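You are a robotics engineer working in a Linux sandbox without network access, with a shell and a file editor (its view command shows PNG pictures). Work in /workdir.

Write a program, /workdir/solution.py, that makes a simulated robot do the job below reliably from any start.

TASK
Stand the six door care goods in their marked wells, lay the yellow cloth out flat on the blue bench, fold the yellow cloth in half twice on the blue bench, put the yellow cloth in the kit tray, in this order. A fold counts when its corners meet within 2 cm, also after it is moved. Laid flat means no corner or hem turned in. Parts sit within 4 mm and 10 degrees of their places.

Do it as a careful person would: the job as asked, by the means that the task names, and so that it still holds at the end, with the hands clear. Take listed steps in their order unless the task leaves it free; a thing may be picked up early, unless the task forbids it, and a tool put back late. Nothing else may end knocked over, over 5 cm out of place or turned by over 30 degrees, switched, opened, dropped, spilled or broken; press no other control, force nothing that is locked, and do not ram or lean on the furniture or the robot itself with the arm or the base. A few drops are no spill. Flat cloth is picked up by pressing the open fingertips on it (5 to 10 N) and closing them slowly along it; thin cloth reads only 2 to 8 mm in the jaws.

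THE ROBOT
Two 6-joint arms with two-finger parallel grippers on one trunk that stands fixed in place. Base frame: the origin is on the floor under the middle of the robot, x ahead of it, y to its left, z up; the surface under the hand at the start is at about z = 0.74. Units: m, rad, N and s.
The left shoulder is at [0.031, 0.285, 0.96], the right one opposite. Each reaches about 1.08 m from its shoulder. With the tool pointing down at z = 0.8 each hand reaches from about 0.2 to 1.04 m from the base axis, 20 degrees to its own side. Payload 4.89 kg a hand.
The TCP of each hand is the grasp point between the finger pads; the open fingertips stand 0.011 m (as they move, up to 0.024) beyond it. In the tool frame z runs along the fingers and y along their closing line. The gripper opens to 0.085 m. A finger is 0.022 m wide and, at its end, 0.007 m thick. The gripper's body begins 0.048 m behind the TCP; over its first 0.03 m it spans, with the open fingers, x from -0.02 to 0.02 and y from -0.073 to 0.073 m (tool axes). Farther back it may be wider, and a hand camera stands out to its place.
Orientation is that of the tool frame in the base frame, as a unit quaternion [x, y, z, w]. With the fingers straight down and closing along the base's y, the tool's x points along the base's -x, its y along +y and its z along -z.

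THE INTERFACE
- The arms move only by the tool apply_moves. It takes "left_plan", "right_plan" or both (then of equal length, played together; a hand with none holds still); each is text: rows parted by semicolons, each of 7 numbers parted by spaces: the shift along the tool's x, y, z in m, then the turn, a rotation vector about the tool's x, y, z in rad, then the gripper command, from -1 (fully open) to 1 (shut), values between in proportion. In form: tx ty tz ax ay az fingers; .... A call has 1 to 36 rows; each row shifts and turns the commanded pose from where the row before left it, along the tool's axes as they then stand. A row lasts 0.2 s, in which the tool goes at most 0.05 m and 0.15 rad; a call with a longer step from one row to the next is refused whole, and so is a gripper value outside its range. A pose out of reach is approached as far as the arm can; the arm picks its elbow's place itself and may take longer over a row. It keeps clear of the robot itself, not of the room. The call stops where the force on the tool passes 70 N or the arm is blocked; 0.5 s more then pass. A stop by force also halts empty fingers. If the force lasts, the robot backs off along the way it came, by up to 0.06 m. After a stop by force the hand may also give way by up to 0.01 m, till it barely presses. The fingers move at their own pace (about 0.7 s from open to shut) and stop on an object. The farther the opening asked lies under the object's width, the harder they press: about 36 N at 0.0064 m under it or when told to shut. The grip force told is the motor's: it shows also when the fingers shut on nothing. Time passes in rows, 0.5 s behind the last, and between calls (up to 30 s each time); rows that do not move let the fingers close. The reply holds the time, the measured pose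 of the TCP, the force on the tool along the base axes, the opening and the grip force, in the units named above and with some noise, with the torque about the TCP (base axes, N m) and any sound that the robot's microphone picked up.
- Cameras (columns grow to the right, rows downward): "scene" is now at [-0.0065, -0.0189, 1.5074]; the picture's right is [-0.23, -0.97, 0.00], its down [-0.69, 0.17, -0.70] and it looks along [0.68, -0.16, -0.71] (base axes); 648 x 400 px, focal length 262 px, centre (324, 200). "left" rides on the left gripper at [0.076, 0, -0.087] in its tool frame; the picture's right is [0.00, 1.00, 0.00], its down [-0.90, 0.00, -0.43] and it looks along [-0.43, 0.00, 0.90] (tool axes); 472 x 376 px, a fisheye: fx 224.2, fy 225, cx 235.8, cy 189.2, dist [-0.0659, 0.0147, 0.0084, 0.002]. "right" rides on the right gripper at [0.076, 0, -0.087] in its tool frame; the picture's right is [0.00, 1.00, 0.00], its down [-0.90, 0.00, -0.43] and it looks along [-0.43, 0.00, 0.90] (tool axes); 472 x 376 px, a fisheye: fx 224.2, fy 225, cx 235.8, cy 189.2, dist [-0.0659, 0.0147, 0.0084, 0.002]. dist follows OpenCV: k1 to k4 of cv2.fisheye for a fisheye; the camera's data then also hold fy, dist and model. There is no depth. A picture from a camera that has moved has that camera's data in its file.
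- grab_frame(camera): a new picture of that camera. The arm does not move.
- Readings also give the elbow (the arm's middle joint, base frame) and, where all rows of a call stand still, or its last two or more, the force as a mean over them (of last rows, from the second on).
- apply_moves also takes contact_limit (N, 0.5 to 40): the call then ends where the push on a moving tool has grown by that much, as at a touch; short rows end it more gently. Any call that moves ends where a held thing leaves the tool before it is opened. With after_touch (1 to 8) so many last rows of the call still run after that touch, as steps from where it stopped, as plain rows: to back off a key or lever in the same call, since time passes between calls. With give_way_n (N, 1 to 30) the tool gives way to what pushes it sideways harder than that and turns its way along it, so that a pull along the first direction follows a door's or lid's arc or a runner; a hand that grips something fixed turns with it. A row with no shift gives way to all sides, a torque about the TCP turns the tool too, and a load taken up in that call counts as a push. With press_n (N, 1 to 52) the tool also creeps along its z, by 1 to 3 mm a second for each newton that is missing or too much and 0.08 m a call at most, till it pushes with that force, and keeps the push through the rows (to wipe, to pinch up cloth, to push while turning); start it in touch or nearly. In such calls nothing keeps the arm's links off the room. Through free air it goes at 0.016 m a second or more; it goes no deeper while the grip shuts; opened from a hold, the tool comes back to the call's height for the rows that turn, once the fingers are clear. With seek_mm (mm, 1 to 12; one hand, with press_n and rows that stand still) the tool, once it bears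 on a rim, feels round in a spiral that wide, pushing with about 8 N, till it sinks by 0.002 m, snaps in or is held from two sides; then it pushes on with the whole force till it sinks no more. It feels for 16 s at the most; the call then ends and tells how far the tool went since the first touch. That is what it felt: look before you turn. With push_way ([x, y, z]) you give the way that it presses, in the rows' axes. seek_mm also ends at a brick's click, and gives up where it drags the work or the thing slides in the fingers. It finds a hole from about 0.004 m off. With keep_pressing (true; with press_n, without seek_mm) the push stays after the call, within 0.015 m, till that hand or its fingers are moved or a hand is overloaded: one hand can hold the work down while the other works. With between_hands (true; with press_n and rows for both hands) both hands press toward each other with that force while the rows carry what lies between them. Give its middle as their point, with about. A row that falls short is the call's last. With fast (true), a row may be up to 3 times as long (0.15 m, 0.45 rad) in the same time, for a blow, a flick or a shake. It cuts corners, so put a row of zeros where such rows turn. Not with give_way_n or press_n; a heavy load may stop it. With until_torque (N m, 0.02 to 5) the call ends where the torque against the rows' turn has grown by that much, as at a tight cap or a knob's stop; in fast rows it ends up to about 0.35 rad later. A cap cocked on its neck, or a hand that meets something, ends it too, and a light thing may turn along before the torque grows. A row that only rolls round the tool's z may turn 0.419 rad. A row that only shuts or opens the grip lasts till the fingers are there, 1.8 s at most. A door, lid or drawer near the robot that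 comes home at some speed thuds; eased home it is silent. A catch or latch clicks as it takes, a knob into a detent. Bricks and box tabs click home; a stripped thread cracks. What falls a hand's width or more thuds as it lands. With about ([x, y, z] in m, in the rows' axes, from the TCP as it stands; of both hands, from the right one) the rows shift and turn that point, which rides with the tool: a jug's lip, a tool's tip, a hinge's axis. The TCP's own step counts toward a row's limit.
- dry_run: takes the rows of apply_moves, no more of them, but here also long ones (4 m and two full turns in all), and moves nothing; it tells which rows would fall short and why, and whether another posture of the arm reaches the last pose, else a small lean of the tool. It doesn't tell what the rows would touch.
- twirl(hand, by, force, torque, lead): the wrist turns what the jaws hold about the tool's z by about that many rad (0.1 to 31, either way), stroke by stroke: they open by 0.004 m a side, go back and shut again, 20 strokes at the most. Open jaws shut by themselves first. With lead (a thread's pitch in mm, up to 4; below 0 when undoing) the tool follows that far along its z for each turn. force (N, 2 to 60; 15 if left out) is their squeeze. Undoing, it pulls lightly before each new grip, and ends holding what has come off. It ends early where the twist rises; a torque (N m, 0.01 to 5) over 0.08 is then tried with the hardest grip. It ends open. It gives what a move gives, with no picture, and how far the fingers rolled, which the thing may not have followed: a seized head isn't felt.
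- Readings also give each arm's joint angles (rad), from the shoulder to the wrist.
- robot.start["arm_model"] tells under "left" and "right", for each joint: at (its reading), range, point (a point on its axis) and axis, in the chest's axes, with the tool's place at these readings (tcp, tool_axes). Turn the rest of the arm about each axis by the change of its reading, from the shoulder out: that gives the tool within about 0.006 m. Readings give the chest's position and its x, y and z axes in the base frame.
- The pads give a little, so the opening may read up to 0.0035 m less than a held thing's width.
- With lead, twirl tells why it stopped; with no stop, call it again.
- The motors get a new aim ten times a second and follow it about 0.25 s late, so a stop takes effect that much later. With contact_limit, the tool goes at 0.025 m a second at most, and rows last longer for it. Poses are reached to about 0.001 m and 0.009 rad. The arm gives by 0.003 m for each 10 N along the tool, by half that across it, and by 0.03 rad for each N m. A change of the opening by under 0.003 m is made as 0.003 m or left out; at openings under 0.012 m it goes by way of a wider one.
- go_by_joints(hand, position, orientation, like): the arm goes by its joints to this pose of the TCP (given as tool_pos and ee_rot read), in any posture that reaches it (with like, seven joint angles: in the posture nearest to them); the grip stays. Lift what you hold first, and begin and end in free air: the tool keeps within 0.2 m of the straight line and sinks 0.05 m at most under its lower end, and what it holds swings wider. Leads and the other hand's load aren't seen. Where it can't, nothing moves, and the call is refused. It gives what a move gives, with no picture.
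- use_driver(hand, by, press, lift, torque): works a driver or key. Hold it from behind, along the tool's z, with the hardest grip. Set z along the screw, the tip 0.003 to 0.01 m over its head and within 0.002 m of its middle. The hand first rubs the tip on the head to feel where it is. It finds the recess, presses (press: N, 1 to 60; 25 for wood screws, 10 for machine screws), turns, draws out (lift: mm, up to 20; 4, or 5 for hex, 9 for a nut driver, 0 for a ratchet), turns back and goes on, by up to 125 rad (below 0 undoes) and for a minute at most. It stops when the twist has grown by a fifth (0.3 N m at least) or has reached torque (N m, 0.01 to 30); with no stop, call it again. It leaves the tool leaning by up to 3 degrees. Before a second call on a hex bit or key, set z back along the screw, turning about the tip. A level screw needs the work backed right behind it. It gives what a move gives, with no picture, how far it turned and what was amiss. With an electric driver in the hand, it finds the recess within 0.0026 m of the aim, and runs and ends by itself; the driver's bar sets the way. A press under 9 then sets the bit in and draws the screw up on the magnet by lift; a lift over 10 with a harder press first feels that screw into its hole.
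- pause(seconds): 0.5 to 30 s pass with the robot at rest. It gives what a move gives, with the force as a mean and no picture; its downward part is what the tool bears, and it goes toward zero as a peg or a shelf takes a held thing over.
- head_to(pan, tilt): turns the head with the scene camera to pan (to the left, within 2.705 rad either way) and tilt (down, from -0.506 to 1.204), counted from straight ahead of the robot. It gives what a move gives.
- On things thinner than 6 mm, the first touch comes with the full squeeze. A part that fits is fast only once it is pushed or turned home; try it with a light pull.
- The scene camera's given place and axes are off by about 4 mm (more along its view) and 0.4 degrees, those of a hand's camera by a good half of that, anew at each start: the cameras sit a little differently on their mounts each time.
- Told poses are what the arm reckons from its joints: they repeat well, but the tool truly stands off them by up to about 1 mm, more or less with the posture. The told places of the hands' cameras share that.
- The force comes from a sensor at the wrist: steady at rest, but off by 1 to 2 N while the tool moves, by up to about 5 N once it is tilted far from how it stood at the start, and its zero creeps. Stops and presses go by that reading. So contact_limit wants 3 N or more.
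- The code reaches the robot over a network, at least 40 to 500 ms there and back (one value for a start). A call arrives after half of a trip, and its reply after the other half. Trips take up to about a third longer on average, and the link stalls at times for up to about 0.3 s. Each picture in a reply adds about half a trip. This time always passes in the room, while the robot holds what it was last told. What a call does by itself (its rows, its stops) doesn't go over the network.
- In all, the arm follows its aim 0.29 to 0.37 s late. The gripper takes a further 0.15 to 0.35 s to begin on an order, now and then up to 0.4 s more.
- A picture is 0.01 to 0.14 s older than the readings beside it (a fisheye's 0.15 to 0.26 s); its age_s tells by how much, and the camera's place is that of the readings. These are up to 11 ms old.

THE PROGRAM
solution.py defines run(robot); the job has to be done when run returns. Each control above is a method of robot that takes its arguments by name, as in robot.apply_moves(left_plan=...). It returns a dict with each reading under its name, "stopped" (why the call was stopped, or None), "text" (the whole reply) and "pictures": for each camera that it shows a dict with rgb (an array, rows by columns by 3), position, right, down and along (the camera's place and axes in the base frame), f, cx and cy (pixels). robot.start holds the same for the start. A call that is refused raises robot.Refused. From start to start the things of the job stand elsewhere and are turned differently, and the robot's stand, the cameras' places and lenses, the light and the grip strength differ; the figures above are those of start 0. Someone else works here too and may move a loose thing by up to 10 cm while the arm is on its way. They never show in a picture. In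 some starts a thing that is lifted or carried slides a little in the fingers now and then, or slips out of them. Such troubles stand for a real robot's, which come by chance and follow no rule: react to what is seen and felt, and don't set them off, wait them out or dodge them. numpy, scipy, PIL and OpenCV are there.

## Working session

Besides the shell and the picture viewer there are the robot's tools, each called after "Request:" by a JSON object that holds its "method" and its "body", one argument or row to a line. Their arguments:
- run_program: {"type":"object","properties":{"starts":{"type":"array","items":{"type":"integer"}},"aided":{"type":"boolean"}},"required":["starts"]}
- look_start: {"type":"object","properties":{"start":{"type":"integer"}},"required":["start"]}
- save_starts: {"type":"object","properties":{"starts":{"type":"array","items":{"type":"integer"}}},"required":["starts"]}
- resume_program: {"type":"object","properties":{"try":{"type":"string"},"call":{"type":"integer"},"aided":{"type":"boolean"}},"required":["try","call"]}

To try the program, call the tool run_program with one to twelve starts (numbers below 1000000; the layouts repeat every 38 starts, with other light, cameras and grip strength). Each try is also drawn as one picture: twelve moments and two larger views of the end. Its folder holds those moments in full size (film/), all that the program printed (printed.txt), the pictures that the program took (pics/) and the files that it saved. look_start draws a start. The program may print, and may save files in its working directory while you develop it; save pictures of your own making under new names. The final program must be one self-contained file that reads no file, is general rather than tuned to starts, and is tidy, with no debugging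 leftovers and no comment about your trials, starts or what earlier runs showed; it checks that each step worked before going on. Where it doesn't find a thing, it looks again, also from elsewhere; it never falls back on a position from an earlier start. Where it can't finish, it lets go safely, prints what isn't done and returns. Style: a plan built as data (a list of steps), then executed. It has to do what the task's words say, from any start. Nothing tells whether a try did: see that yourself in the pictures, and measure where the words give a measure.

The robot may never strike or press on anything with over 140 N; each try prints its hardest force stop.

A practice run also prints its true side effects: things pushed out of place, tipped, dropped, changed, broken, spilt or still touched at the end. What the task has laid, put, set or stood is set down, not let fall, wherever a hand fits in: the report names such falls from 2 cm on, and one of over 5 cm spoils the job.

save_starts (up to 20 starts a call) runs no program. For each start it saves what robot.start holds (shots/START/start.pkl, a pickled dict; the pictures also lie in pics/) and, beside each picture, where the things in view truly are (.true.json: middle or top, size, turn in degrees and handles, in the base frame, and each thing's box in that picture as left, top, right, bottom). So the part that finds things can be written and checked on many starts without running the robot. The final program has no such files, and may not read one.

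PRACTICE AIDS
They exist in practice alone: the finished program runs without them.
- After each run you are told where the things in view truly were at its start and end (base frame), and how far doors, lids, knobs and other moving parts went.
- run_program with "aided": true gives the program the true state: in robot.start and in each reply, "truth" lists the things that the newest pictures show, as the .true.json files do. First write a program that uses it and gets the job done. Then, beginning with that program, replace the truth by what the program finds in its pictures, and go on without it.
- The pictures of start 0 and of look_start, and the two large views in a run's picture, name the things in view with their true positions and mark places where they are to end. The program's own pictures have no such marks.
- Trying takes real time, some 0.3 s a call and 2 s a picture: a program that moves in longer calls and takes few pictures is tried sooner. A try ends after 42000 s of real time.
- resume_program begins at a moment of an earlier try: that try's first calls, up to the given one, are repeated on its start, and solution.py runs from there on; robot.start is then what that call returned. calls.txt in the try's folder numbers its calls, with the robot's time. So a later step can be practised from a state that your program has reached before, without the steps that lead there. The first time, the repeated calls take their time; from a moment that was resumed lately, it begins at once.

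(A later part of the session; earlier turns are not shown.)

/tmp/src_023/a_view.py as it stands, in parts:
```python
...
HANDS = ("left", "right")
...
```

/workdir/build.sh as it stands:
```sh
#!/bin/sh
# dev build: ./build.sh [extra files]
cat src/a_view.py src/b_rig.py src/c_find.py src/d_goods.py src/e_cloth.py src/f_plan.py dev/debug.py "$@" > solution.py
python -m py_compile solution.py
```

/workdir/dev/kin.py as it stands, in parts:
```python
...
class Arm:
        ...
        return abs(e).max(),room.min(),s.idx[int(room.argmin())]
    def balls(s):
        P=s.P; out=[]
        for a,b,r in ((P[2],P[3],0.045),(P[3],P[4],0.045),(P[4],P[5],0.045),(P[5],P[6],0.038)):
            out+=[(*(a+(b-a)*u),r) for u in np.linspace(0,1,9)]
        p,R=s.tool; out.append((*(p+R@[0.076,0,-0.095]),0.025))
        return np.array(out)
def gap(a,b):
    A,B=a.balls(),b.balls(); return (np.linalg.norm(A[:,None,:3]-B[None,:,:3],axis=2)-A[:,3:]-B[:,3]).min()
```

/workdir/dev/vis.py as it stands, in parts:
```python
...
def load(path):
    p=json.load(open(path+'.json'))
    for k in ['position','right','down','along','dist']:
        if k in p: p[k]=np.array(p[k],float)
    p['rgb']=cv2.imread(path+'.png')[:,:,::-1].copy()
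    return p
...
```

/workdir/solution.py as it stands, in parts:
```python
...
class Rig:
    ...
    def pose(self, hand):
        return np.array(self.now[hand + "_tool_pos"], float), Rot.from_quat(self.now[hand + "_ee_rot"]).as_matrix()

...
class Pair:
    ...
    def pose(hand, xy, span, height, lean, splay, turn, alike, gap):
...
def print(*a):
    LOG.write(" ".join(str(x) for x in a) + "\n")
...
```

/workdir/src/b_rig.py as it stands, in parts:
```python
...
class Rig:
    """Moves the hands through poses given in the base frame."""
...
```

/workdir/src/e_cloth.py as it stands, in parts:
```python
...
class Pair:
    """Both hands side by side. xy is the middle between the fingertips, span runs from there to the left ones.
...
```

```bash
cd /workdir && awk '/== gturn/{f=1} f' runs/024_start7/log.txt | cut -c1-300 | head -120
```

```text
== gturn
  t=754.9 l [0.6291 0.0331 0.7945] e0.6 w=0.0000 g=23.8 F=[0.1, 0.0, 0.2] r [ 0.6298 -0.2261  0.7938] e0.7 w=0.0000 g=25.7 F=[-0.3, 0.6, 0.1]   (4s)
  t=756.4 l [0.6292 0.0333 0.766 ] e0.2 w=0.0000 g=24.6 F=[-0.3, 0.2, 0.4] r [ 0.6292 -0.2258  0.7661] e0.2 w=0.0000 g=24.5 F=[-0.2, 0.6, 0.6]   (5s)
  t=758.0 l [0.6291 0.0333 0.7645] e1.5 w=0.0000 g=24.1 F=[-1.3, 0.4, 5.9] r [ 0.6295 -0.2259  0.7656] e0.6 w=0.0000 g=24.4 F=[-1.0, 0.4, 4.3] {'press_n': 4}  (10s)
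  t=759.6 l [0.6047 0.0329 0.7646] e0.8 w=0.0000 g=24.6 F=[1.4, -0.1, 4.6] r [ 0.6051 -0.2259  0.7657] e0.8 w=0.0000 g=24.9 F=[1.6, 0.3, 4.5] {'press_n': 4}  (13s)
  t=761.1 l [0.6036 0.033  0.8124] e1.7 w=0.0000 g=23.7 F=[0.1, -0.3, -0.3] r [ 0.6026 -0.226   0.8119] e2.5 w=0.0000 g=25.5 F=[-0.1, 0.3, -0.6]   (7s)
CLOTH gdrag [[0.577, 0.045, 0.736], [0.574, -0.239, 0.738], [0.574, -0.245, 0.729], [0.575, 0.049, 0.733]] 0.751 0.49
  t=770.5 l [0.5385 0.0367 0.741 ] e0.4 w=0.0599 g=0.1 F=[-1.7, 1.1, 0.3] r [ 0.5389 -0.2294  0.7407] e0.7 w=0.0596 g=0.1 F=[2.5, -3.1, 2.9]   (9s)
  t=772.3 l [0.5832 0.0361 0.7406] e0.4 w=0.0599 g=0.0 F=[-2.0, 1.3, 0.2] r [ 0.5836 -0.2284  0.7411] e0.7 w=0.0596 g=0.1 F=[2.1, -2.3, 2.3]   (2s)
  t=774.7 l [0.5802 0.0362 0.7792] e0.6 w=0.0599 g=0.1 F=[-1.5, 1.0, -0.1] r [ 0.58   -0.2292  0.7785] e0.3 w=0.0596 g=0.1 F=[2.6, -2.5, 2.1]   (6s)
  t=777.3 l [0.5644 0.0359 0.7599] e1.0 w=0.0137 g=0.1 F=[-1.5, 1.1, 0.4] r [ 0.5645 -0.2296  0.7603] e0.9 w=0.0140 g=0.1 F=[2.7, -2.2, 2.7]   (11s)
  t=779.3 l [0.5645 0.0359 0.76  ] e0.1 w=0.0020 g=30.8 F=[-1.8, 1.3, 0.3] r [ 0.5645 -0.2296  0.7603] e0.0 w=0.0020 g=31.0 F=[2.9, -2.0, 2.9]   (11s)
BITE 0.011859412086189224 0.5868594120861892
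CLOTH gbit [[0.579, 0.045, 0.755], [0.577, -0.239, 0.755], [0.574, -0.244, 0.756], [0.576, 0.048, 0.756]] 0.756 0.49
  t=783.5 l [0.6695 0.038  0.9423] e1.7 w=0.0020 g=31.2 F=[-0.7, 0.3, 0.0] r [ 0.6694 -0.2294  0.9422] e0.7 w=0.0020 g=31.1 F=[0.8, -0.6, 0.3]   (18s)
  t=788.3 l [0.6096 0.0332 0.941 ] e0.8 w=0.0020 g=30.8 F=[0.0, 0.6, -0.3] r [0.8751 0.0346 0.9403] e1.7 w=0.0020 g=31.4 F=[0.9, -0.9, -0.8]   (29s)
  t=791.6 l [ 0.6103 -0.1191  0.777 ] e1.0 w=0.0020 g=31.5 F=[-0.6, 0.7, -0.5] r [ 0.8761 -0.1202  0.7782] e1.0 w=0.0020 g=31.2 F=[0.9, -1.0, -0.5]   (19s)
  t=793.6 l [ 0.6103 -0.1189  0.7772] e0.3 w=0.0140 g=0.0 F=[-0.4, 1.0, -0.1] r [ 0.876  -0.1197  0.7782] e0.5 w=0.0140 g=0.0 F=[1.0, -0.9, -0.8]   (10s)
  t=795.4 l [ 0.5801 -0.1194  0.7841] e0.5 w=0.0140 g=0.0 F=[-0.6, 0.6, -0.2] r [ 0.9048 -0.1195  0.783 ] e0.9 w=0.0140 g=0.1 F=[1.2, -1.1, -0.8]   (8s)
  t=796.7 l [ 0.5798 -0.1357  0.807 ] e11.9 w=0.0140 g=0.1 F=[-0.6, 0.9, -0.1] r [ 0.9052 -0.1419  0.8165] e0.6 w=0.0140 g=0.1 F=[1.4, -0.8, -1.1]  {'left hand out of reach, approached as far as the arm can': 'row 2 (row 2: the arm would meet the other arm; short by 0.011 m and 0.0 rad)'} (2s)
  t=798.9 l [ 0.5799 -0.1357  0.8071] e0.1 w=0.0400 g=0.0 F=[-0.6, 0.8, -0.2] r [ 0.9052 -0.1419  0.8166] e0.1 w=0.0400 g=0.0 F=[1.7, -0.9, -1.0]   (2s)
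  t=800.2 l [ 0.5799 -0.1356  0.8429] e14.2 w=0.0400 g=0.0 F=[-0.8, 0.6, -0.6] r [ 0.9051 -0.1418  0.8663] e0.3 w=0.0400 g=0.0 F=[1.4, -1.2, -1.2]  {'left hand out of reach, approached as far as the arm can': 'row 2 (row 2: the arm would meet the other arm; short by 0.014 m and 0.0 rad)'} (2s)
  t=804.6 l [0.6801 0.0721 0.9418] e0.7 w=0.0400 g=0.0 F=[-0.6, -0.1, -0.1] r [ 0.6803 -0.2537  0.9414] e1.0 w=0.0400 g=0.1 F=[0.4, 0.6, 0.0]   (5s)
== fold1t
  t=810.1 l [0.6008 0.1795 0.9602] e1.0 w=0.0487 g=0.0 F=[-0.5, 0.0, -0.3] r [ 0.6608 -0.0902  1.0306] e1.0 w=0.0829 g=0.1 F=[-0.1, 0.8, -0.6]   (6s)
CLOTH fold1t [[0.599, -0.12, 0.743], [0.885, -0.123, 0.742], [0.894, -0.128, 0.741], [0.597, -0.126, 0.741]] 0.751 0.52
OUTLINE area 0.515 len [0.2959 0.1477 0.2934 0.1478] blunt [0.002  0.0022 0.0025 0.0025] waves [0.001  0.003  0.001  0.0014] corners [[0.596, 0.021], [0.892, 0.021], [0.892, -0.126], [0.599, -0.127]]
== fold
== gf2
  t=814.7 l [0.6299 0.0087 0.7929] e0.7 w=0.0000 g=22.5 F=[0.2, -0.3, 0.5] r [ 0.6313 -0.1124  0.7939] e1.8 w=0.0000 g=25.1 F=[0.4, 0.1, -0.3]   (4s)
  t=816.3 l [0.6311 0.0084 0.7661] e1.1 w=0.0000 g=23.3 F=[0.0, -0.1, -0.4] r [ 0.6325 -0.1139  0.7673] e1.9 w=0.0000 g=25.1 F=[-0.2, 0.4, 5.9]   (5s)
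  t=817.9 l [0.6309 0.0083 0.7657] e0.5 w=0.0000 g=22.5 F=[0.6, -0.6, 4.5] r [ 0.6325 -0.1139  0.7674] e0.1 w=0.0000 g=24.8 F=[0.4, 0.6, 3.0] {'press_n': 4}  (7s)
  t=819.4 l [0.6056 0.0084 0.7658] e1.1 w=0.0000 g=22.9 F=[1.3, -0.5, 4.3] r [ 0.6058 -0.1144  0.7674] e1.7 w=0.0000 g=24.6 F=[2.5, 0.2, 3.8] {'press_n': 4}  (8s)
  t=821.0 l [0.6022 0.0087 0.8113] e2.8 w=0.0000 g=22.7 F=[0.1, 0.2, -0.5] r [ 0.6027 -0.1131  0.8116] e2.3 w=0.0000 g=24.5 F=[1.1, -0.1, -1.2]   (7s)
CLOTH gdrag [[0.573, -0.12, 0.738], [0.86, -0.124, 0.742], [0.869, -0.129, 0.741], [0.573, -0.126, 0.734]] 0.751 0.52
  t=826.1 l [0.5371 0.0103 0.7404] e0.8 w=0.0605 g=0.1 F=[-1.6, 0.9, 0.5] r [ 0.5356 -0.1151  0.7409] e0.9 w=0.0599 g=0.1 F=[3.7, -2.5, 2.6]   (7s)
  t=827.9 l [0.5814 0.0102 0.7402] e0.3 w=0.0605 g=0.0 F=[-1.8, 0.6, -0.2] r [ 0.5816 -0.1151  0.7403] e0.5 w=0.0599 g=0.0 F=[3.2, -2.8, 1.9]   (3s)
  t=830.2 l [0.5772 0.0107 0.7791] e1.0 w=0.0605 g=0.0 F=[-1.6, 1.0, 0.4] r [ 0.5779 -0.1158  0.7789] e0.5 w=0.0599 g=0.0 F=[3.4, -2.8, 1.5]   (8s)
  t=832.9 l [0.5633 0.0116 0.7597] e0.2 w=0.0140 g=0.1 F=[-1.8, 0.9, 0.4] r [ 0.5633 -0.1173  0.7599] e0.6 w=0.0137 g=0.1 F=[4.0, -2.9, 2.4]   (12s)
  t=834.9 l [0.5633 0.0116 0.7596] e0.1 w=0.0020 g=30.7 F=[-1.5, 0.6, 0.4] r [ 0.5633 -0.1173  0.7598] e0.1 w=0.0020 g=30.9 F=[4.1, -3.1, 2.2]   (10s)
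BITE 0.010458886232299609 0.5844588862322996
CLOTH gbit [[0.575, -0.121, 0.755], [0.86, -0.124, 0.742], [0.869, -0.129, 0.741], [0.574, -0.125, 0.755]] 0.759 0.52
  t=839.5 l [0.7    0.0117 1.0939] e1.6 w=0.0020 g=30.8 F=[-0.1, -0.2, 0.1] r [ 0.6999 -0.1186  1.0939] e0.7 w=0.0020 g=30.5 F=[0.4, 0.0, -0.8]   (18s)
  t=844.1 l [0.8042 0.0104 0.8183] e0.3 w=0.0020 g=31.2 F=[-0.1, -0.1, -0.2] r [ 0.8041 -0.1176  0.8186] e0.6 w=0.0020 g=30.9 F=[0.2, 0.0, -0.8]   (26s)
  t=846.0 l [0.8703 0.0101 0.8134] e0.3 w=0.0020 g=30.7 F=[-0.2, 0.0, 0.3] r [ 0.8704 -0.1181  0.8133] e0.2 w=0.0020 g=30.9 F=[-0.1, -0.1, -0.7]   (11s)
  t=850.0 l [0.634  0.0098 0.8125] e1.0 w=0.0020 g=30.6 F=[-1.4, 0.7, 0.7] r [ 0.6336 -0.1174  0.812 ] e0.8 w=0.0020 g=30.3 F=[3.8, -2.6, 1.6]   (24s)
CLOTH gf2 [[0.645, -0.121, 0.806], [0.603, -0.122, 0.741], [0.602, -0.127, 0.742], [0.644, -0.125, 0.805]] 0.812 0.27
BELOW [0.605 0.011] due [0.604 0.02 ]
CLOTH gf2 [[0.645, -0.121, 0.806], [0.603, -0.122, 0.741], [0.602, -0.127, 0.742], [0.644, -0.125, 0.805]] 0.812 0.27
BELOW [ 0.602  -0.1239] due [ 0.604  -0.1279]
  t=855.5 l [0.5949 0.0083 0.7711] e0.7 w=0.0020 g=30.3 F=[-1.0, 0.6, -0.1] r [ 0.592  -0.1207  0.7713] e0.7 w=0.0020 g=31.1 F=[3.8, -2.2, 2.0]   (14s)
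  t=857.4 l [0.5949 0.0083 0.7711] e0.0 w=0.0120 g=0.1 F=[-1.3, 0.6, 0.2] r [ 0.5919 -0.1206  0.7713] e0.1 w=0.0120 g=0.0 F=[3.6, -2.5, 2.2]   (10s)
  t=859.2 l [0.5512 0.02   0.7934] e0.4 w=0.0120 g=0.1 F=[-1.2, 0.9, 0.0] r [ 0.5481 -0.1307  0.7932] e0.4 w=0.0120 g=0.1 F=[3.7, -2.4, 1.4]   (7s)
  t=861.3 l [0.5512 0.02   0.7934] e0.0 w=0.0400 g=0.0 F=[-1.3, 0.7, 0.0] r [ 0.5481 -0.1306  0.7931] e0.1 w=0.0400 g=0.1 F=[3.5, -2.3, 1.4]   (2s)
  t=862.9 l [0.5515 0.0199 0.8432] e0.4 w=0.0400 g=0.0 F=[-1.3, 0.6, 0.0] r [ 0.5482 -0.1301  0.8438] e0.9 w=0.0400 g=0.0 F=[3.1, -2.5, 1.1]   (2s)
  t=865.9 l [0.5997 0.0504 0.9415] e0.5 w=0.0400 g=0.0 F=[-0.1, 0.3, 0.3] r [ 0.5999 -0.2306  0.9414] e0.6 w=0.0400 g=0.1 F=[-0.1, 0.6, -0.4]   (3s)
== fold2
  t=868.0 l [0.5991 0.1805 0.9599] e1.0 w=0.0501 g=0.1 F=[-0.1, -0.2, -0.2] r [ 0.6094 -0.0496  0.9397] e0.8 w=0.0851 g=0.1 F=[0.0, 0.1, -0.2]   (3s)
CLOTH fold2 [[0.603, -0.128, 0.743], [0.603, -0.122, 0.741], [0.601, -0.126, 0.741], [0.601, -0.132, 0.742]] 0.754 0.27
OUTLINE area 0.268 len [0.1515 0.1473 0.1477 0.1539] blunt [0.0052 0.001  0.0037 0.002 ] waves [0.0047 0.001  0.0008 0.0008] corners [[0.598, 0.023], [0.749, 0.021], [0.749, -0.126], [0.601, -0.131]]
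== back
  t=873.4 r [ 0.802  -0.4281  0.981 ] e2.2 w=0.0851 g=0.0 F=[-0.3, 0.3, -0.5]   (4s)
CLOTH back [[0.603, -0.128, 0.743], [0.603, -0.122, 0.741], [0.601, -0.126, 0.741], [0.601, -0.132, 0.742]] 0.754 0.27
TRAY [ 0.795 -0.428] 0.0
  t=877.6 r [ 0.7991 -0.537   0.8017] e1.1 w=0.0347 g=0.1 F=[0.0, 0.4, 0.6]   (3s)
  t=879.6 r [ 0.8001 -0.5371  0.7771] e0.4 w=0.0347 g=0.2 F=[-0.1, 0.4, 0.2] {'contact_limit': 6}  (2s)
  t=882.0 r [ 0.8    -0.5376  0.7771] e0.5 w=0.0073 g=27.8 F=[-0.3, 0.6, -0.2]   (4s)
  t=886.8 r [ 0.8005 -0.4393  0.777 ] e0.5 w=0.0073 g=17.2 F=[0.5, -0.7, -0.9]   (11s)
  t=889.7 r [ 0.8007 -0.4393  0.7774] e0.4 w=0.0297 g=0.0 F=[0.5, -0.3, -1.1]   (4s)
  t=891.6 r [ 0.8    -0.4395  0.9298] e0.8 w=0.0297 g=0.2 F=[-0.3, 0.7, -1.1]   (2s)
  t=893.4 r [ 0.7998 -0.3295  0.9799] e0.5 w=0.0851 g=0.0 F=[0.3, 0.0, -0.6]   (2s)
THING back white wax stick [0.902, -0.237, 0.773] yaw -113.0 tilt 0
THING back beige wax stick [0.901, -0.268, 0.773] yaw -64.0 tilt 0
THING back red wax stick [0.901, -0.299, 0.773] yaw -24.0 tilt 0
THING back brown wax stick [0.901, -0.33, 0.773] yaw -88.0 tilt 0
THING back door oil bottle [0.901, -0.367, 0.786] yaw -174.0 tilt 0
THING back green wax tin [0.899, -0.415, 0.763] yaw 63.0 tilt 0
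CLOTH back [[0.603, -0.128, 0.743], [0.603, -0.122, 0.741], [0.601, -0.126, 0.741], [0.601, -0.132, 0.742]] 0.754 0.27
THING back kit tray [0.794, -0.33, 0.755] yaw -90.0 tilt 0
TRAY [ 0.797 -0.328] 0.0
== stow
== gstow
  t=899.5 l [0.6411 0.0093 0.7932] e0.5 w=0.0000 g=25.1 F=[-0.5, -0.2, 0.6] r [ 0.6378 -0.1199  0.7945] e1.6 w=0.0000 g=22.4 F=[0.4, -0.2, -0.5]   (5s)
  t=901.0 l [0.6407 0.0102 0.766 ] e0.8 w=0.0000 g=25.1 F=[-0.4, 0.2, 3.7] r [ 0.6381 -0.1196  0.7678] e2.5 w=0.0000 g=22.9 F=[0.0, -0.2, 7.4]   (5s)
  t=902.6 l [0.6406 0.0102 0.7659] e0.1 w=0.0000 g=25.2 F=[-0.7, 0.2, 5.5] r [ 0.6381 -0.1197  0.768 ] e0.2 w=0.0000 g=22.9 F=[1.0, -0.1, 3.2] {'press_n': 4}  (7s)
  t=904.4 l [0.6048 0.0105 0.7663] e1.0 w=0.0000 g=25.5 F=[0.8, 0.0, 3.2] r [ 0.604  -0.1199  0.7678] e0.7 w=0.0000 g=22.7 F=[2.9, -0.5, 3.8] {'press_n': 4}  (10s)
  t=905.9 l [0.6034 0.0097 0.8116] e1.9 w=0.0000 g=25.4 F=[0.1, 0.6, 0.0] r [ 0.6032 -0.1181  0.8117] e2.2 w=0.0000 g=22.5 F=[0.7, -0.8, -1.2]   (9s)
CLOTH gdrag [[0.571, -0.129, 0.736], [0.572, -0.123, 0.731], [0.57, -0.127, 0.731], [0.57, -0.132, 0.732]] 0.755 0.27
  t=911.0 l [0.536  0.0108 0.7415] e1.1 w=0.0605 g=0.0 F=[-1.4, 0.9, 0.7] r [ 0.5359 -0.1213  0.7409] e0.7 w=0.0608 g=0.1 F=[3.8, -3.2, 1.9]   (4s)
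  t=912.7 l [0.5816 0.0116 0.74  ] e0.7 w=0.0605 g=0.0 F=[-1.9, 0.7, 0.6] r [ 0.582  -0.1214  0.7403] e0.9 w=0.0608 g=0.0 F=[2.7, -3.2, 1.7]   (2s)
  t=915.0 l [0.5776 0.0108 0.7788] e0.6 w=0.0605 g=0.0 F=[-1.7, 0.9, -0.2] r [ 0.5778 -0.1207  0.7784] e0.2 w=0.0608 g=0.0 F=[3.3, -2.8, 1.4]   (9s)
  t=917.6 l [0.5631 0.0132 0.7596] e0.7 w=0.0137 g=0.1 F=[-1.5, 1.1, 0.2] r [ 0.5635 -0.1219  0.7602] e0.4 w=0.0143 g=0.1 F=[3.5, -3.1, 2.2]   (13s)
  t=919.6 l [0.5633 0.0132 0.7597] e0.2 w=0.0028 g=31.4 F=[-1.4, 1.4, 0.0] r [ 0.5635 -0.1218  0.7601] e0.1 w=0.0028 g=30.7 F=[3.7, -3.1, 2.0]   (11s)
BITE 0.013458886232299612 0.5844588862322996
CLOTH gbit [[0.572, -0.128, 0.757], [0.572, -0.122, 0.755], [0.57, -0.125, 0.757], [0.571, -0.13, 0.757]] 0.762 0.26
  t=924.1 l [0.6679 0.0155 0.9587] e1.0 w=0.0028 g=30.5 F=[-0.6, -0.3, 0.0] r [ 0.665  -0.117   0.9601] e1.5 w=0.0028 g=30.8 F=[1.8, -0.5, 0.3]   (25s)
  t=928.0 l [ 0.8298 -0.2575  0.9367] e2.4 w=0.0028 g=30.6 F=[-1.0, -0.3, -0.1] r [ 0.83   -0.3911  0.9385] e1.5 w=0.0028 g=30.9 F=[1.5, -0.7, 0.7]   (28s)
  t=931.1 l [ 0.7028 -0.2567  0.7803] e0.5 w=0.0028 g=30.4 F=[-0.9, 0.0, 0.4] r [ 0.7006 -0.3912  0.7827] e1.4 w=0.0028 g=31.0 F=[2.0, -0.8, 1.0]   (26s)
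  t=933.1 l [ 0.7028 -0.2566  0.7803] e0.1 w=0.0179 g=0.0 F=[-1.1, 0.2, 0.6] r [ 0.7006 -0.391   0.7827] e0.2 w=0.0179 g=0.1 F=[2.1, -1.2, 0.6]   (11s)
  t=934.9 l [ 0.7026 -0.2294  0.7866] e0.6 w=0.0176 g=0.1 F=[-0.8, -0.7, 1.8] r [ 0.7014 -0.4184  0.7872] e0.4 w=0.0179 g=0.0 F=[2.1, -0.6, 0.8]   (9s)
  t=936.7 l [ 0.6713 -0.2065  0.8323] e0.7 w=0.0179 g=0.0 F=[-0.3, 0.7, 0.5] r [ 0.6685 -0.4198  0.8367] e1.1 w=0.0179 g=0.1 F=[2.6, -1.5, 0.2]   (5s)
  t=938.9 l [ 0.6713 -0.2066  0.8324] e0.1 w=0.0400 g=0.1 F=[-0.5, 0.6, 0.1] r [ 0.6686 -0.4197  0.8367] e0.1 w=0.0400 g=0.1 F=[2.6, -1.4, 0.5]   (2s)
  t=940.5 l [ 0.6708 -0.2065  0.8817] e0.9 w=0.0400 g=0.1 F=[-0.8, 0.5, -0.5] r [ 0.6682 -0.4196  0.8866] e0.4 w=0.0400 g=0.1 F=[2.2, -1.4, 0.2]   (2s)
  t=942.4 l [ 0.6535 -0.076   0.9407] e0.3 w=0.0400 g=0.1 F=[-0.2, 0.3, 0.1] r [ 0.6534 -0.3183  0.9412] e0.7 w=0.0400 g=0.1 F=[1.1, -1.1, -0.4]   (2s)
== end
  t=944.8 l [0.6002 0.1795 0.9597] e0.6 w=0.0501 g=0.0 F=[0.0, 0.2, 0.0] r [ 0.7645 -0.3276  0.9394] e0.9 w=0.0851 g=0.0 F=[-0.3, 0.0, -0.5]   (3s)
THING end green wax tin [0.897, -0.413, 0.763] yaw 62.0 tilt 0
CLOTH end [[0.693, -0.396, 0.757], [0.678, -0.391, 0.747], [0.682, -0.39, 0.748], [0.69, -0.398, 0.753]] 0.763 0.26
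THING end kit tray [0.793, -0.328, 0.755] yaw -91.0 tilt 0
OUTLINE area 0.245 len [0.1409 0.1466 0.1415 0.1456] blunt [0.0014 0.0006 0.0024 0.0086] waves [0.0045 0.0006 0.002  0.0018] corners [[0.688, -0.254], [0.828, -0.258], [0.822, -0.404], [0.681, -0.4]]
== final
CLOTH final [[0.693, -0.396, 0.757], [0.678, -0.391, 0.747], [0.682, -0.39, 0.748], [0.69, -0.398, 0.753]] 0.763 0.26
END t 944.8
```

```bash
cd /workdir
cat > /tmp/g1.py <<'E'
import sys,pickle,numpy as np,os,re
sys.path.insert(0,'/workdir/dev'); import kin
from scipy.spatial.transform import Rotation as Rot
os.makedirs('/tmp/fk',exist_ok=True); os.chdir('/tmp/fk')
ns={}; exec(open('/workdir/solution.py').read(),ns)
np.set_printoptions(precision=3,suppress=True,linewidth=200)
start=pickle.load(open('/workdir/shots/5/start.pkl','rb'))
def conf(pl,pr,**k):
    st=dict(xy=(0,0),span=np.array([0,.13]),height=0,lean=0,splay=(0,0),turn=0,alike=True,gap=0)|k
    arms=[]
    for h,p in (('left',pl),('right',pr)):
        a=kin.Arm(start,h); R=ns['Pair'].pose(h,**st)[1]; a.ik(a.tcp,a.R0); p0=a.tcp; att0=ns['attitude'](a.R0); att=ns['attitude'](R)
        for s in np.linspace(0,1,20): a.ik(p0+(np.array(p)-p0)*s,ns['orientation'](*att0+(att-att0)*s))
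        arms.append(a)
    A,B=arms[0].balls(),arms[1].balls(); d=np.linalg.norm(A[:,None,:3]-B[None,:,:3],axis=2)-A[:,3:]-B[:,3]
    i,j=np.unravel_index(d.argmin(),d.shape); print(round(d.min(),3),i/9,j/9,A[i],B[j]); return arms
a=conf((0.5796,-0.1403,0.8208),(0.9051,-0.1421,0.8228),lean=.6,turn=np.pi/2); print(a[0].P,a[1].P)
conf((0.5798,-0.1357,0.807),(0.9052,-0.1419,0.8165),lean=.6,turn=np.pi/2)
conf((0.5799,-0.1356,0.8429),(0.9051,-0.1418,0.8663),lean=.6,turn=np.pi/2)
conf((0.61,-0.12,0.777),(0.876,-0.12,0.778),lean=.6,turn=np.pi/2)
a=conf((0.652,-0.1494,0.9078),(0.8487,-0.1847,0.9038),turn=1.3); print(a[0].P,a[1].P)
conf((0.6279,-0.2135,0.8891),(0.8719,-0.1788,0.8891),turn=1.7)
conf((0.6279,-0.2135,0.77),(0.8719,-0.1788,0.77),turn=1.7)
E
python /tmp/g1.py; grep -h "meet" runs/024_start*/log.txt | cut -c1-140 | awk '{print $1,$3,$4,$5,$6,$7,$8}' | head -0; grep -h -B1 "would meet" runs/024_start1/log.txt runs/024_start16/log.txt | cut -c1-330 | head
```

```text
0.114 1.8888888888888888 0.2222222222222222 [ 0.515 -0.214  1.064  0.045] [ 0.53  -0.409  1.122  0.045]
[[ 0.06   0.42   0.96 ]
 [-0.037  0.321  0.96 ]
 [ 0.33   0.146  1.141]
 [ 0.604 -0.123  1.064]
 [ 0.515 -0.214  1.064]
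 [ 0.58  -0.221  0.938]
 [ 0.58  -0.183  0.883]] [[ 0.06  -0.42   0.96 ]
 [ 0.059 -0.282  0.96 ]
 [ 0.437 -0.41   1.155]
 [ 0.806 -0.407  1.022]
 [ 0.805 -0.28   1.022]
 [ 0.905 -0.222  0.94 ]
 [ 0.905 -0.184  0.885]]
0.121 1.8888888888888888 0.2222222222222222 [ 0.515 -0.209  1.05   0.045] [ 0.531 -0.409  1.118  0.045]
0.118 1.8888888888888888 0.2222222222222222 [ 0.515 -0.209  1.086  0.045] [ 0.523 -0.409  1.145  0.045]
0.104 2.888888888888889 1.8888888888888888 [ 0.61  -0.2    0.894  0.045] [ 0.776 -0.26   0.975  0.045]
0.055 2.888888888888889 1.8888888888888888 [ 0.652 -0.149  1.05   0.045] [ 0.749 -0.197  1.146  0.045]
[[ 0.06   0.42   0.96 ]
 [-0.018  0.306  0.96 ]
 [ 0.326  0.229  1.232]
 [ 0.641  0.012  1.15 ]
 [ 0.57  -0.093  1.15 ]
 [ 0.652 -0.149  1.05 ]
 [ 0.652 -0.149  0.983]] [[ 0.06  -0.42   0.96 ]
 [ 0.043 -0.283  0.96 ]
 [ 0.385 -0.372  1.229]
 [ 0.765 -0.323  1.146]
 [ 0.749 -0.197  1.146]
 [ 0.849 -0.185  1.046]
 [ 0.849 -0.185  0.979]]
0.085 2.7777777777777777 0.5555555555555556 [ 0.618 -0.206  1.044  0.045] [ 0.646 -0.336  1.157  0.045]
0.087 2.888888888888889 1.8888888888888888 [ 0.628 -0.214  0.912  0.045] [ 0.773 -0.192  1.012  0.045]
  t=843.1 l [ 0.5799 -0.1411  0.8151] e0.3 w=0.0400 g=0.1 F=[1.3, 3.4, 1.4] r [ 0.9042 -0.142   0.8163] e0.1 w=0.0400 g=0.0 F=[0.4, 1.9, -0.8]   (3s)
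  t=844.3 l [ 0.5796 -0.1412  0.8206] e44.5 w=0.0400 g=0.0 F=[1.6, 3.1, 0.8] r [ 0.9041 -0.1419  0.8422] e24.1 w=0.0400 g=0.1 F=[0.1, 1.5, -0.3]  {'left hand out of reach, approached as far as the arm can': 'row 1 (row 1: the arm would meet the other arm; short by 0.02 m and 0.0 rad)'} (2s)
--
  t=846.2 l [ 0.5797 -0.1412  0.8206] e0.1 w=0.0481 g=0.1 F=[1.8, 3.0, 0.9] r [ 0.9042 -0.1419  0.8422] e0.1 w=0.0481 g=0.0 F=[0.4, 1.7, -1.0]   (3s)
  t=847.5 l [ 0.5795 -0.1541  0.8398] e26.9 w=0.0481 g=0.0 F=[1.2, 3.7, 1.5] r [ 0.9043 -0.1611  0.8697] e16.5 w=0.0481 g=0.1 F=[0.4, 1.7, -0.9]  {'left hand out of reach, approached as far as the arm can': 'row 2 (row 2: the arm would meet the other arm; short by 0.01 m and 0.0 rad)'} (2s)
--
  t=849.3 l [ 0.5796 -0.154   0.8398] e0.1 w=0.0559 g=0.1 F=[1.6, 3.6, 1.6] r [ 0.9045 -0.1606  0.8699] e0.6 w=0.0559 g=0.1 F=[0.5, 1.7, -0.7]   (4s)
  t=850.6 l [ 0.5794 -0.1648  0.8548] e31.5 w=0.0559 g=0.1 F=[1.6, 3.7, 1.0] r [ 0.9046 -0.1797  0.8969] e16.9 w=0.0559 g=0.0 F=[0.5, 1.7, -1.1]  {'left hand out of reach, approached as far as the arm can': 'row 2 (row 2: the arm would meet the other arm; short by 0.013 m and 0.0 rad)'} (2s)
--
  t=852.5 l [ 0.5793 -0.1648  0.8548] e0.1 w=0.0640 g=0.0 F=[1.5, 3.6, 1.0] r [ 0.9047 -0.1797  0.8969] e0.1 w=0.0640 g=0.1 F=[0.2, 1.8, -1.3]   (2s)
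```

```bash
cd /workdir && python - <<'E'
s=open('dev/kin.py').read()
a=s.index("    def balls(s):"); b=s.index("def gap(a,b)")
s=s[:a]+'''    def balls(s):
        P=s.P; out=[]; p,R=s.tool; z=R[:,2]
        n=P[4]-P[3]; n/=np.linalg.norm(n); W=p-0.242*z; a5=(W-P[4])/np.linalg.norm(W-P[4]); E=P[2]+n*((P[1]-P[2])@n)
        for a,b,r in ((P[1],E,0.05),(E+0.02*n,P[2],0.06),(P[2],P[3],0.04),(P[3]-0.02*n,P[4],0.04),(P[4]-0.02*a5,W,0.04),(W-0.02*z,P[5],0.04),(P[5],P[6],0.038)):
            out+=[(*(a+(b-a)*u),r) for u in np.linspace(0,1,9)]
        out.append((*(p+R@[0.076,0,-0.095]),0.025))
        return np.array(out)
'''+s[b:]
open('dev/kin.py','w').write(s)
E
python /tmp/g1.py | grep -v '^ \[\|^\[\['
cat > dev/exp19.py <<'E'

import re
def run(robot):
    rig=Rig(robot); rng=np.random.default_rng(1); data=[]
    def dry(path):
        plans={}
        for h in HANDS:
            p0,R0=rig.pose(h); rows=[]
            for st in path:
                p,R=st[h]; rows.append(" ".join(f"{v:.6f}" for v in [*(R0.T@(p-p0)),*Rot.from_matrix(R0.T@R).as_rotvec(),0.5])); p0,R0=p,R
            plans[h+"_plan"]=";".join(rows)
        return robot.dry_run(**plans)
    def st(**k):
        k=dict(xy=np.array([.72,0.]),span=np.array([0,.16]),height=.2,lean=0,splay=(0,0),turn=0,alike=True,gap=0.04)|k
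        return {h:Pair.pose(h,**k)[:2] for h in HANDS}
    for n in range(160):
        k=dict(lean=rng.uniform(-.3,.7),turn=rng.uniform(.7,1.9),height=rng.uniform(.02,.2),splay=(rng.uniform(-.2,.4),rng.uniform(-.2,.4)))
        x=rng.uniform(.68,.8); half=rng.uniform(.1,.17); path=[st(xy=(.72,.1),span=np.array([0,.2])),st(xy=(.72,.12),span=np.array([0,.2]),**k|dict(turn=k['turn']/2)),st(xy=(x,.12),span=np.array([0,.2]),**k)]
        for s in np.linspace(0,1,33): path.append(st(xy=(x,.12-.4*s),span=np.array([0,.2+(half-.2)*min(1,3*s)]),**k))
        t=time.time()
        try: r=dry(path)
        except robot.Refused as e: print('refused',e); continue
        data.append((path,r['text'])); 
        if n<3: print(r['text'][:900],time.time()-t)
    pickle.dump(data,open('dry.pkl','wb'))
E
./build.sh dev/exp19.py
```

```text
0.021 4.0 1.0 [ 0.502 -0.201  1.072  0.04 ] [ 0.436 -0.259  1.155  0.06 ]
0.03 4.0 1.0 [ 0.502 -0.197  1.058  0.04 ] [ 0.438 -0.259  1.152  0.06 ]
0.024 4.0 1.0 [ 0.502 -0.197  1.094  0.04 ] [ 0.427 -0.259  1.171  0.06 ]
0.06 5.0 2.5555555555555554 [ 0.61  -0.268  0.993  0.04 ] [ 0.651 -0.392  1.044  0.04 ]
0.013 4.888888888888889 4.0 [ 0.652 -0.149  1.15   0.04 ] [ 0.73  -0.2    1.146  0.04 ]
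0.044 5.0 2.5555555555555554 [ 0.628 -0.213  1.151  0.04 ] [ 0.646 -0.336  1.157  0.04 ]
0.046 4.888888888888889 4.0 [ 0.628 -0.213  1.012  0.04 ] [ 0.753 -0.194  1.012  0.04 ]
```

Request:
{"method": "run_program", "body": {
  "starts": [5],
  "aided": true
}}

```text
start 5: the program ran to its end; ended at 30 s after 160 calls; force stops 0; side effects: none; picture: runs/025_start5/film.png
truly, at the start (base frame, m): white wax stick middle [0.793, 0.209, 0.767], turned -104.0 degrees; beige wax stick middle [0.789, 0.348, 0.767], turned -106.0 degrees; red wax stick middle [0.678, 0.265, 0.767], turned 48.0 degrees; brown wax stick middle [0.823, 0.45, 0.767], turned -98.0 degrees; door oil bottle middle [0.838, 0.254, 0.78], turned 2.0 degrees; green wax tin middle [0.717, 0.356, 0.757], turned -126.0 degrees; yellow cloth middle [0.799, -0.073, 0.757], its own corners [[0.697, -0.037, 0.741], [0.706, -0.121, 0.749], [0.876, -0.061, 0.741], [0.825, 0.031, 0.741]], 30% lying open; blue bench top [0.84, -0.08, 0.74], turned -90.0 degrees; kit tray top [0.762, -0.33, 0.746], turned -90.0 degrees; kit tray middle [0.795, -0.33, 0.755], turned -90.0 degrees
truly, at the end (base frame, m): white wax stick middle [0.793, 0.209, 0.767], turned -104.0 degrees; beige wax stick middle [0.789, 0.348, 0.767], turned -106.0 degrees; red wax stick middle [0.678, 0.265, 0.767], turned 48.0 degrees; brown wax stick middle [0.823, 0.45, 0.767], turned -98.0 degrees; door oil bottle middle [0.838, 0.254, 0.78], turned 2.0 degrees; green wax tin middle [0.717, 0.356, 0.757], turned -126.0 degrees; yellow cloth middle [0.799, -0.073, 0.757], its own corners [[0.697, -0.037, 0.741], [0.706, -0.121, 0.749], [0.876, -0.061, 0.741], [0.825, 0.031, 0.741]], 30% lying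 open; blue bench top [0.84, -0.08, 0.74], turned -90.0 degrees; kit tray top [0.762, -0.33, 0.746], turned -90.0 degrees; kit tray middle [0.795, -0.33, 0.755], turned -90.0 degrees
```

```bash
cd /workdir && head -c 1800 runs/025_start5/log.txt; cat > /tmp/g2.py <<'E'
import sys,pickle,numpy as np,os,re
sys.path.insert(0,'/workdir/dev'); import kin
np.set_printoptions(precision=3,suppress=True,linewidth=200)
start=pickle.load(open('/workdir/shots/5/start.pkl','rb'))
data=pickle.load(open('/workdir/runs/025_start5/dry.pkl','rb'))
out=[]
for path,text in data:
    rows=[int(m) for m in re.findall(r'row (\d+): the arm would meet the other',text)]
    anyrow=[int(m) for m in re.findall(r'row (\d+):',text)]
    arms={h:kin.Arm(start,h) for h in ('left','right')}; ds=[]; who=[]; states=[]
    for a in arms.values(): a.ik(a.tcp,a.R0)
    n=min(anyrow) if anyrow else 36
    for st in path[:n]:
        for h,a in arms.items(): a.ik(*st[h]); a.ik(*st[h])
        A,B=arms['left'].balls(),arms['right'].balls(); d=np.linalg.norm(A[:,None,:3]-B[None,:,:3],axis=2)-A[:,3:]-B[:,3]
        i,j=np.unravel_index(d.argmin(),d.shape); ds.append(d.min()); who.append((round(i/9,1),round(j/9,1)))
    if rows and min(rows)==n: print('HIT',n,np.array(ds[-2:]),who[-1],'minbefore',round(min(ds[:-1]),3))
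    else: print('free',n,round(min(ds),3),who[int(np.argmin(ds))])
E
python /tmp/g2.py > /tmp/g2.txt; grep HIT /tmp/g2.txt | sort -k5 | cut -c1-90 | head -110 | awk 'NR%2==0' ; grep free /tmp/g2.txt | sort -k3 -n | head -8
```

```text
left hand would fall short: row 9, 10, 11, 12, 13, 36 (row 9: the arm would meet the other arm; short by 0.012 m and 0.0 rad; no clear posture reaches the last pose from here; it does with the tool turned by [-0.489, -0.087, -0.192] rad about the base axes)
right hand would fall short: row 3, 4, 5, 6, 7, 8, 9, 10, 11, 12, 13, 14 (row 3: joint 3 at its end (1 is at the shoulder); short by 0.112 m and 0.576 rad; another posture of the arm reaches the last pose) 1.0055882930755615
right hand would fall short: row 3, 4, 5, 6, 7, 8, 9, 10, 11 (row 3: joint 3 at its end (1 is at the shoulder); short by 0.067 m and 0.349 rad; another posture of the arm reaches the last pose) 0.5652506351470947
right hand would fall short: row 3, 4, 5, 6 (row 3: joint 3 at its end (1 is at the shoulder); short by 0.036 m and 0.192 rad; another posture of the arm reaches the last pose) 0.5207343101501465
HIT 20 [0.005 0.004] (np.float64(5.3), np.float64(4.0)) minbefore 0.005
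free 27 0.008 (np.float64(5.3), np.float64(4.0))
free 36 0.012 (np.float64(5.2), np.float64(4.0))
free 36 0.017 (np.float64(4.9), np.float64(4.0))
free 3 0.019 (np.float64(5.0), np.float64(1.0))
free 3 0.028 (np.float64(4.1), np.float64(1.0))
free 3 0.031 (np.float64(5.4), np.float64(1.0))
free 36 0.034 (np.float64(5.0), np.float64(4.0))
free 3 0.038 (np.float64(5.2), np.float64(1.0))
```

```bash
cd /workdir && python - <<'E'
s=open('dev/exp19.py').read()
a=s.index("        x=rng.uniform"); b=s.index("        t=time.time()")
s=s[:a]+'''        x=rng.uniform(.68,.76); half=rng.uniform(.1,.15); y0=-.02; h0=np.array([0,.165])
        path=[st(xy=(.7,-.05),span=h0),st(xy=(.7,y0),span=h0,**k|dict(turn=k['turn']/2)),st(xy=(x,y0),span=h0,**k)]
        for s in np.linspace(0,1,33): path.append(st(xy=(x,y0-.26*s),span=np.array([0,.165+(half-.165)*min(1,3*s)]),**k))
'''+s[b:]
s=s.replace("lean=rng.uniform(-.3,.7)","lean=rng.uniform(-.1,.7)").replace("range(160)","range(200)").replace("splay=(rng.uniform(-.2,.4),rng.uniform(-.2,.4))","splay=(rng.uniform(-.2,.3),rng.uniform(-.1,.3))")
open('dev/exp19.py','w').write(s)
E
./build.sh dev/exp19.py
```

```text
(no output)
```

Request:
{"method": "run_program", "body": {
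  "starts": [5],
  "aided": true
}}

```text
start 5: the program ran to its end; ended at 38 s after 200 calls; force stops 0; side effects: none; picture: runs/026_start5/film.png
truly, at the start (base frame, m): white wax stick middle [0.793, 0.209, 0.767], turned -104.0 degrees; beige wax stick middle [0.789, 0.348, 0.767], turned -106.0 degrees; red wax stick middle [0.678, 0.265, 0.767], turned 48.0 degrees; brown wax stick middle [0.823, 0.45, 0.767], turned -98.0 degrees; door oil bottle middle [0.838, 0.254, 0.78], turned 2.0 degrees; green wax tin middle [0.717, 0.356, 0.757], turned -126.0 degrees; yellow cloth middle [0.799, -0.073, 0.757], its own corners [[0.697, -0.037, 0.741], [0.706, -0.121, 0.749], [0.876, -0.061, 0.741], [0.825, 0.031, 0.741]], 30% lying open; blue bench top [0.84, -0.08, 0.74], turned -90.0 degrees; kit tray top [0.762, -0.33, 0.746], turned -90.0 degrees; kit tray middle [0.795, -0.33, 0.755], turned -90.0 degrees
truly, at the end (base frame, m): white wax stick middle [0.793, 0.209, 0.767], turned -104.0 degrees; beige wax stick middle [0.789, 0.348, 0.767], turned -106.0 degrees; red wax stick middle [0.678, 0.265, 0.767], turned 48.0 degrees; brown wax stick middle [0.823, 0.45, 0.767], turned -98.0 degrees; door oil bottle middle [0.838, 0.254, 0.78], turned 2.0 degrees; green wax tin middle [0.717, 0.356, 0.757], turned -126.0 degrees; yellow cloth middle [0.799, -0.073, 0.757], its own corners [[0.697, -0.037, 0.741], [0.706, -0.121, 0.749], [0.876, -0.061, 0.741], [0.825, 0.031, 0.741]], 30% lying open; blue bench top [0.84, -0.08, 0.74], turned -90.0 degrees; kit tray top [0.762, -0.33, 0.746], turned -90.0 degrees; kit tray middle [0.795, -0.33, 0.755], turned -90.0 degrees
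```

```bash
cd /workdir && sed -i 's/025_start5/026_start5/; s/who.append((round(i\/9,1),round(j\/9,1)))/who.append("%.1f-%.1f"%(i\/9,j\/9))/' /tmp/g2.py && python /tmp/g2.py > /tmp/g2.txt; grep -c HIT /tmp/g2.txt; grep HIT /tmp/g2.txt | awk '{print $(NF-2), $0}' | sort | cut -d' ' -f2- | awk 'NR%2==0' ; grep free /tmp/g2.txt | sort -k3 -n | head -8
```

```text
20
HIT 25 [0.035 0.034] 4.0-1.0 minbefore 0.035
HIT 33 [0.03  0.027] 4.0-1.0 minbefore 0.03
HIT 3 [ 0.247 -0.014] 4.4-1.0 minbefore 0.191
HIT 27 [0.019 0.016] 5.0-1.0 minbefore 0.019
HIT 3 [ 0.24  -0.003] 5.0-1.0 minbefore 0.191
HIT 3 [ 0.251 -0.002] 5.0-1.0 minbefore 0.191
HIT 15 [ 0.002 -0.004] 5.0-4.0 minbefore 0.002
HIT 16 [0.004 0.003] 5.2-4.0 minbefore 0.004
HIT 3 [ 0.233 -0.024] 5.4-1.0 minbefore 0.191
HIT 3 [0.212 0.031] 7.0-1.0 minbefore 0.191
free 18 -0.043 4.9-4.0
free 29 -0.033 4.9-4.0
free 23 -0.029 5.0-4.0
free 26 -0.02 4.9-4.0
free 28 -0.008 7.0-1.0
free 3 -0.005 7.0-1.0
free 3 -0.003 7.0-1.0
free 36 -0.001 5.0-1.0
```

```bash
cd /workdir
ls runs/024_start0/film; python -c "
from PIL import Image
im=Image.open('runs/024_start0/film.png'); print(im.size)"
```

```text
00_0s.png
01_24s.png
02_69s.png
03_93s.png
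04_136s.png
05_169s.png
06_245s.png
07_308s.png
08_427s.png
09_534s.png
10_696s.png
11_704s.png
(1280, 1000)
```

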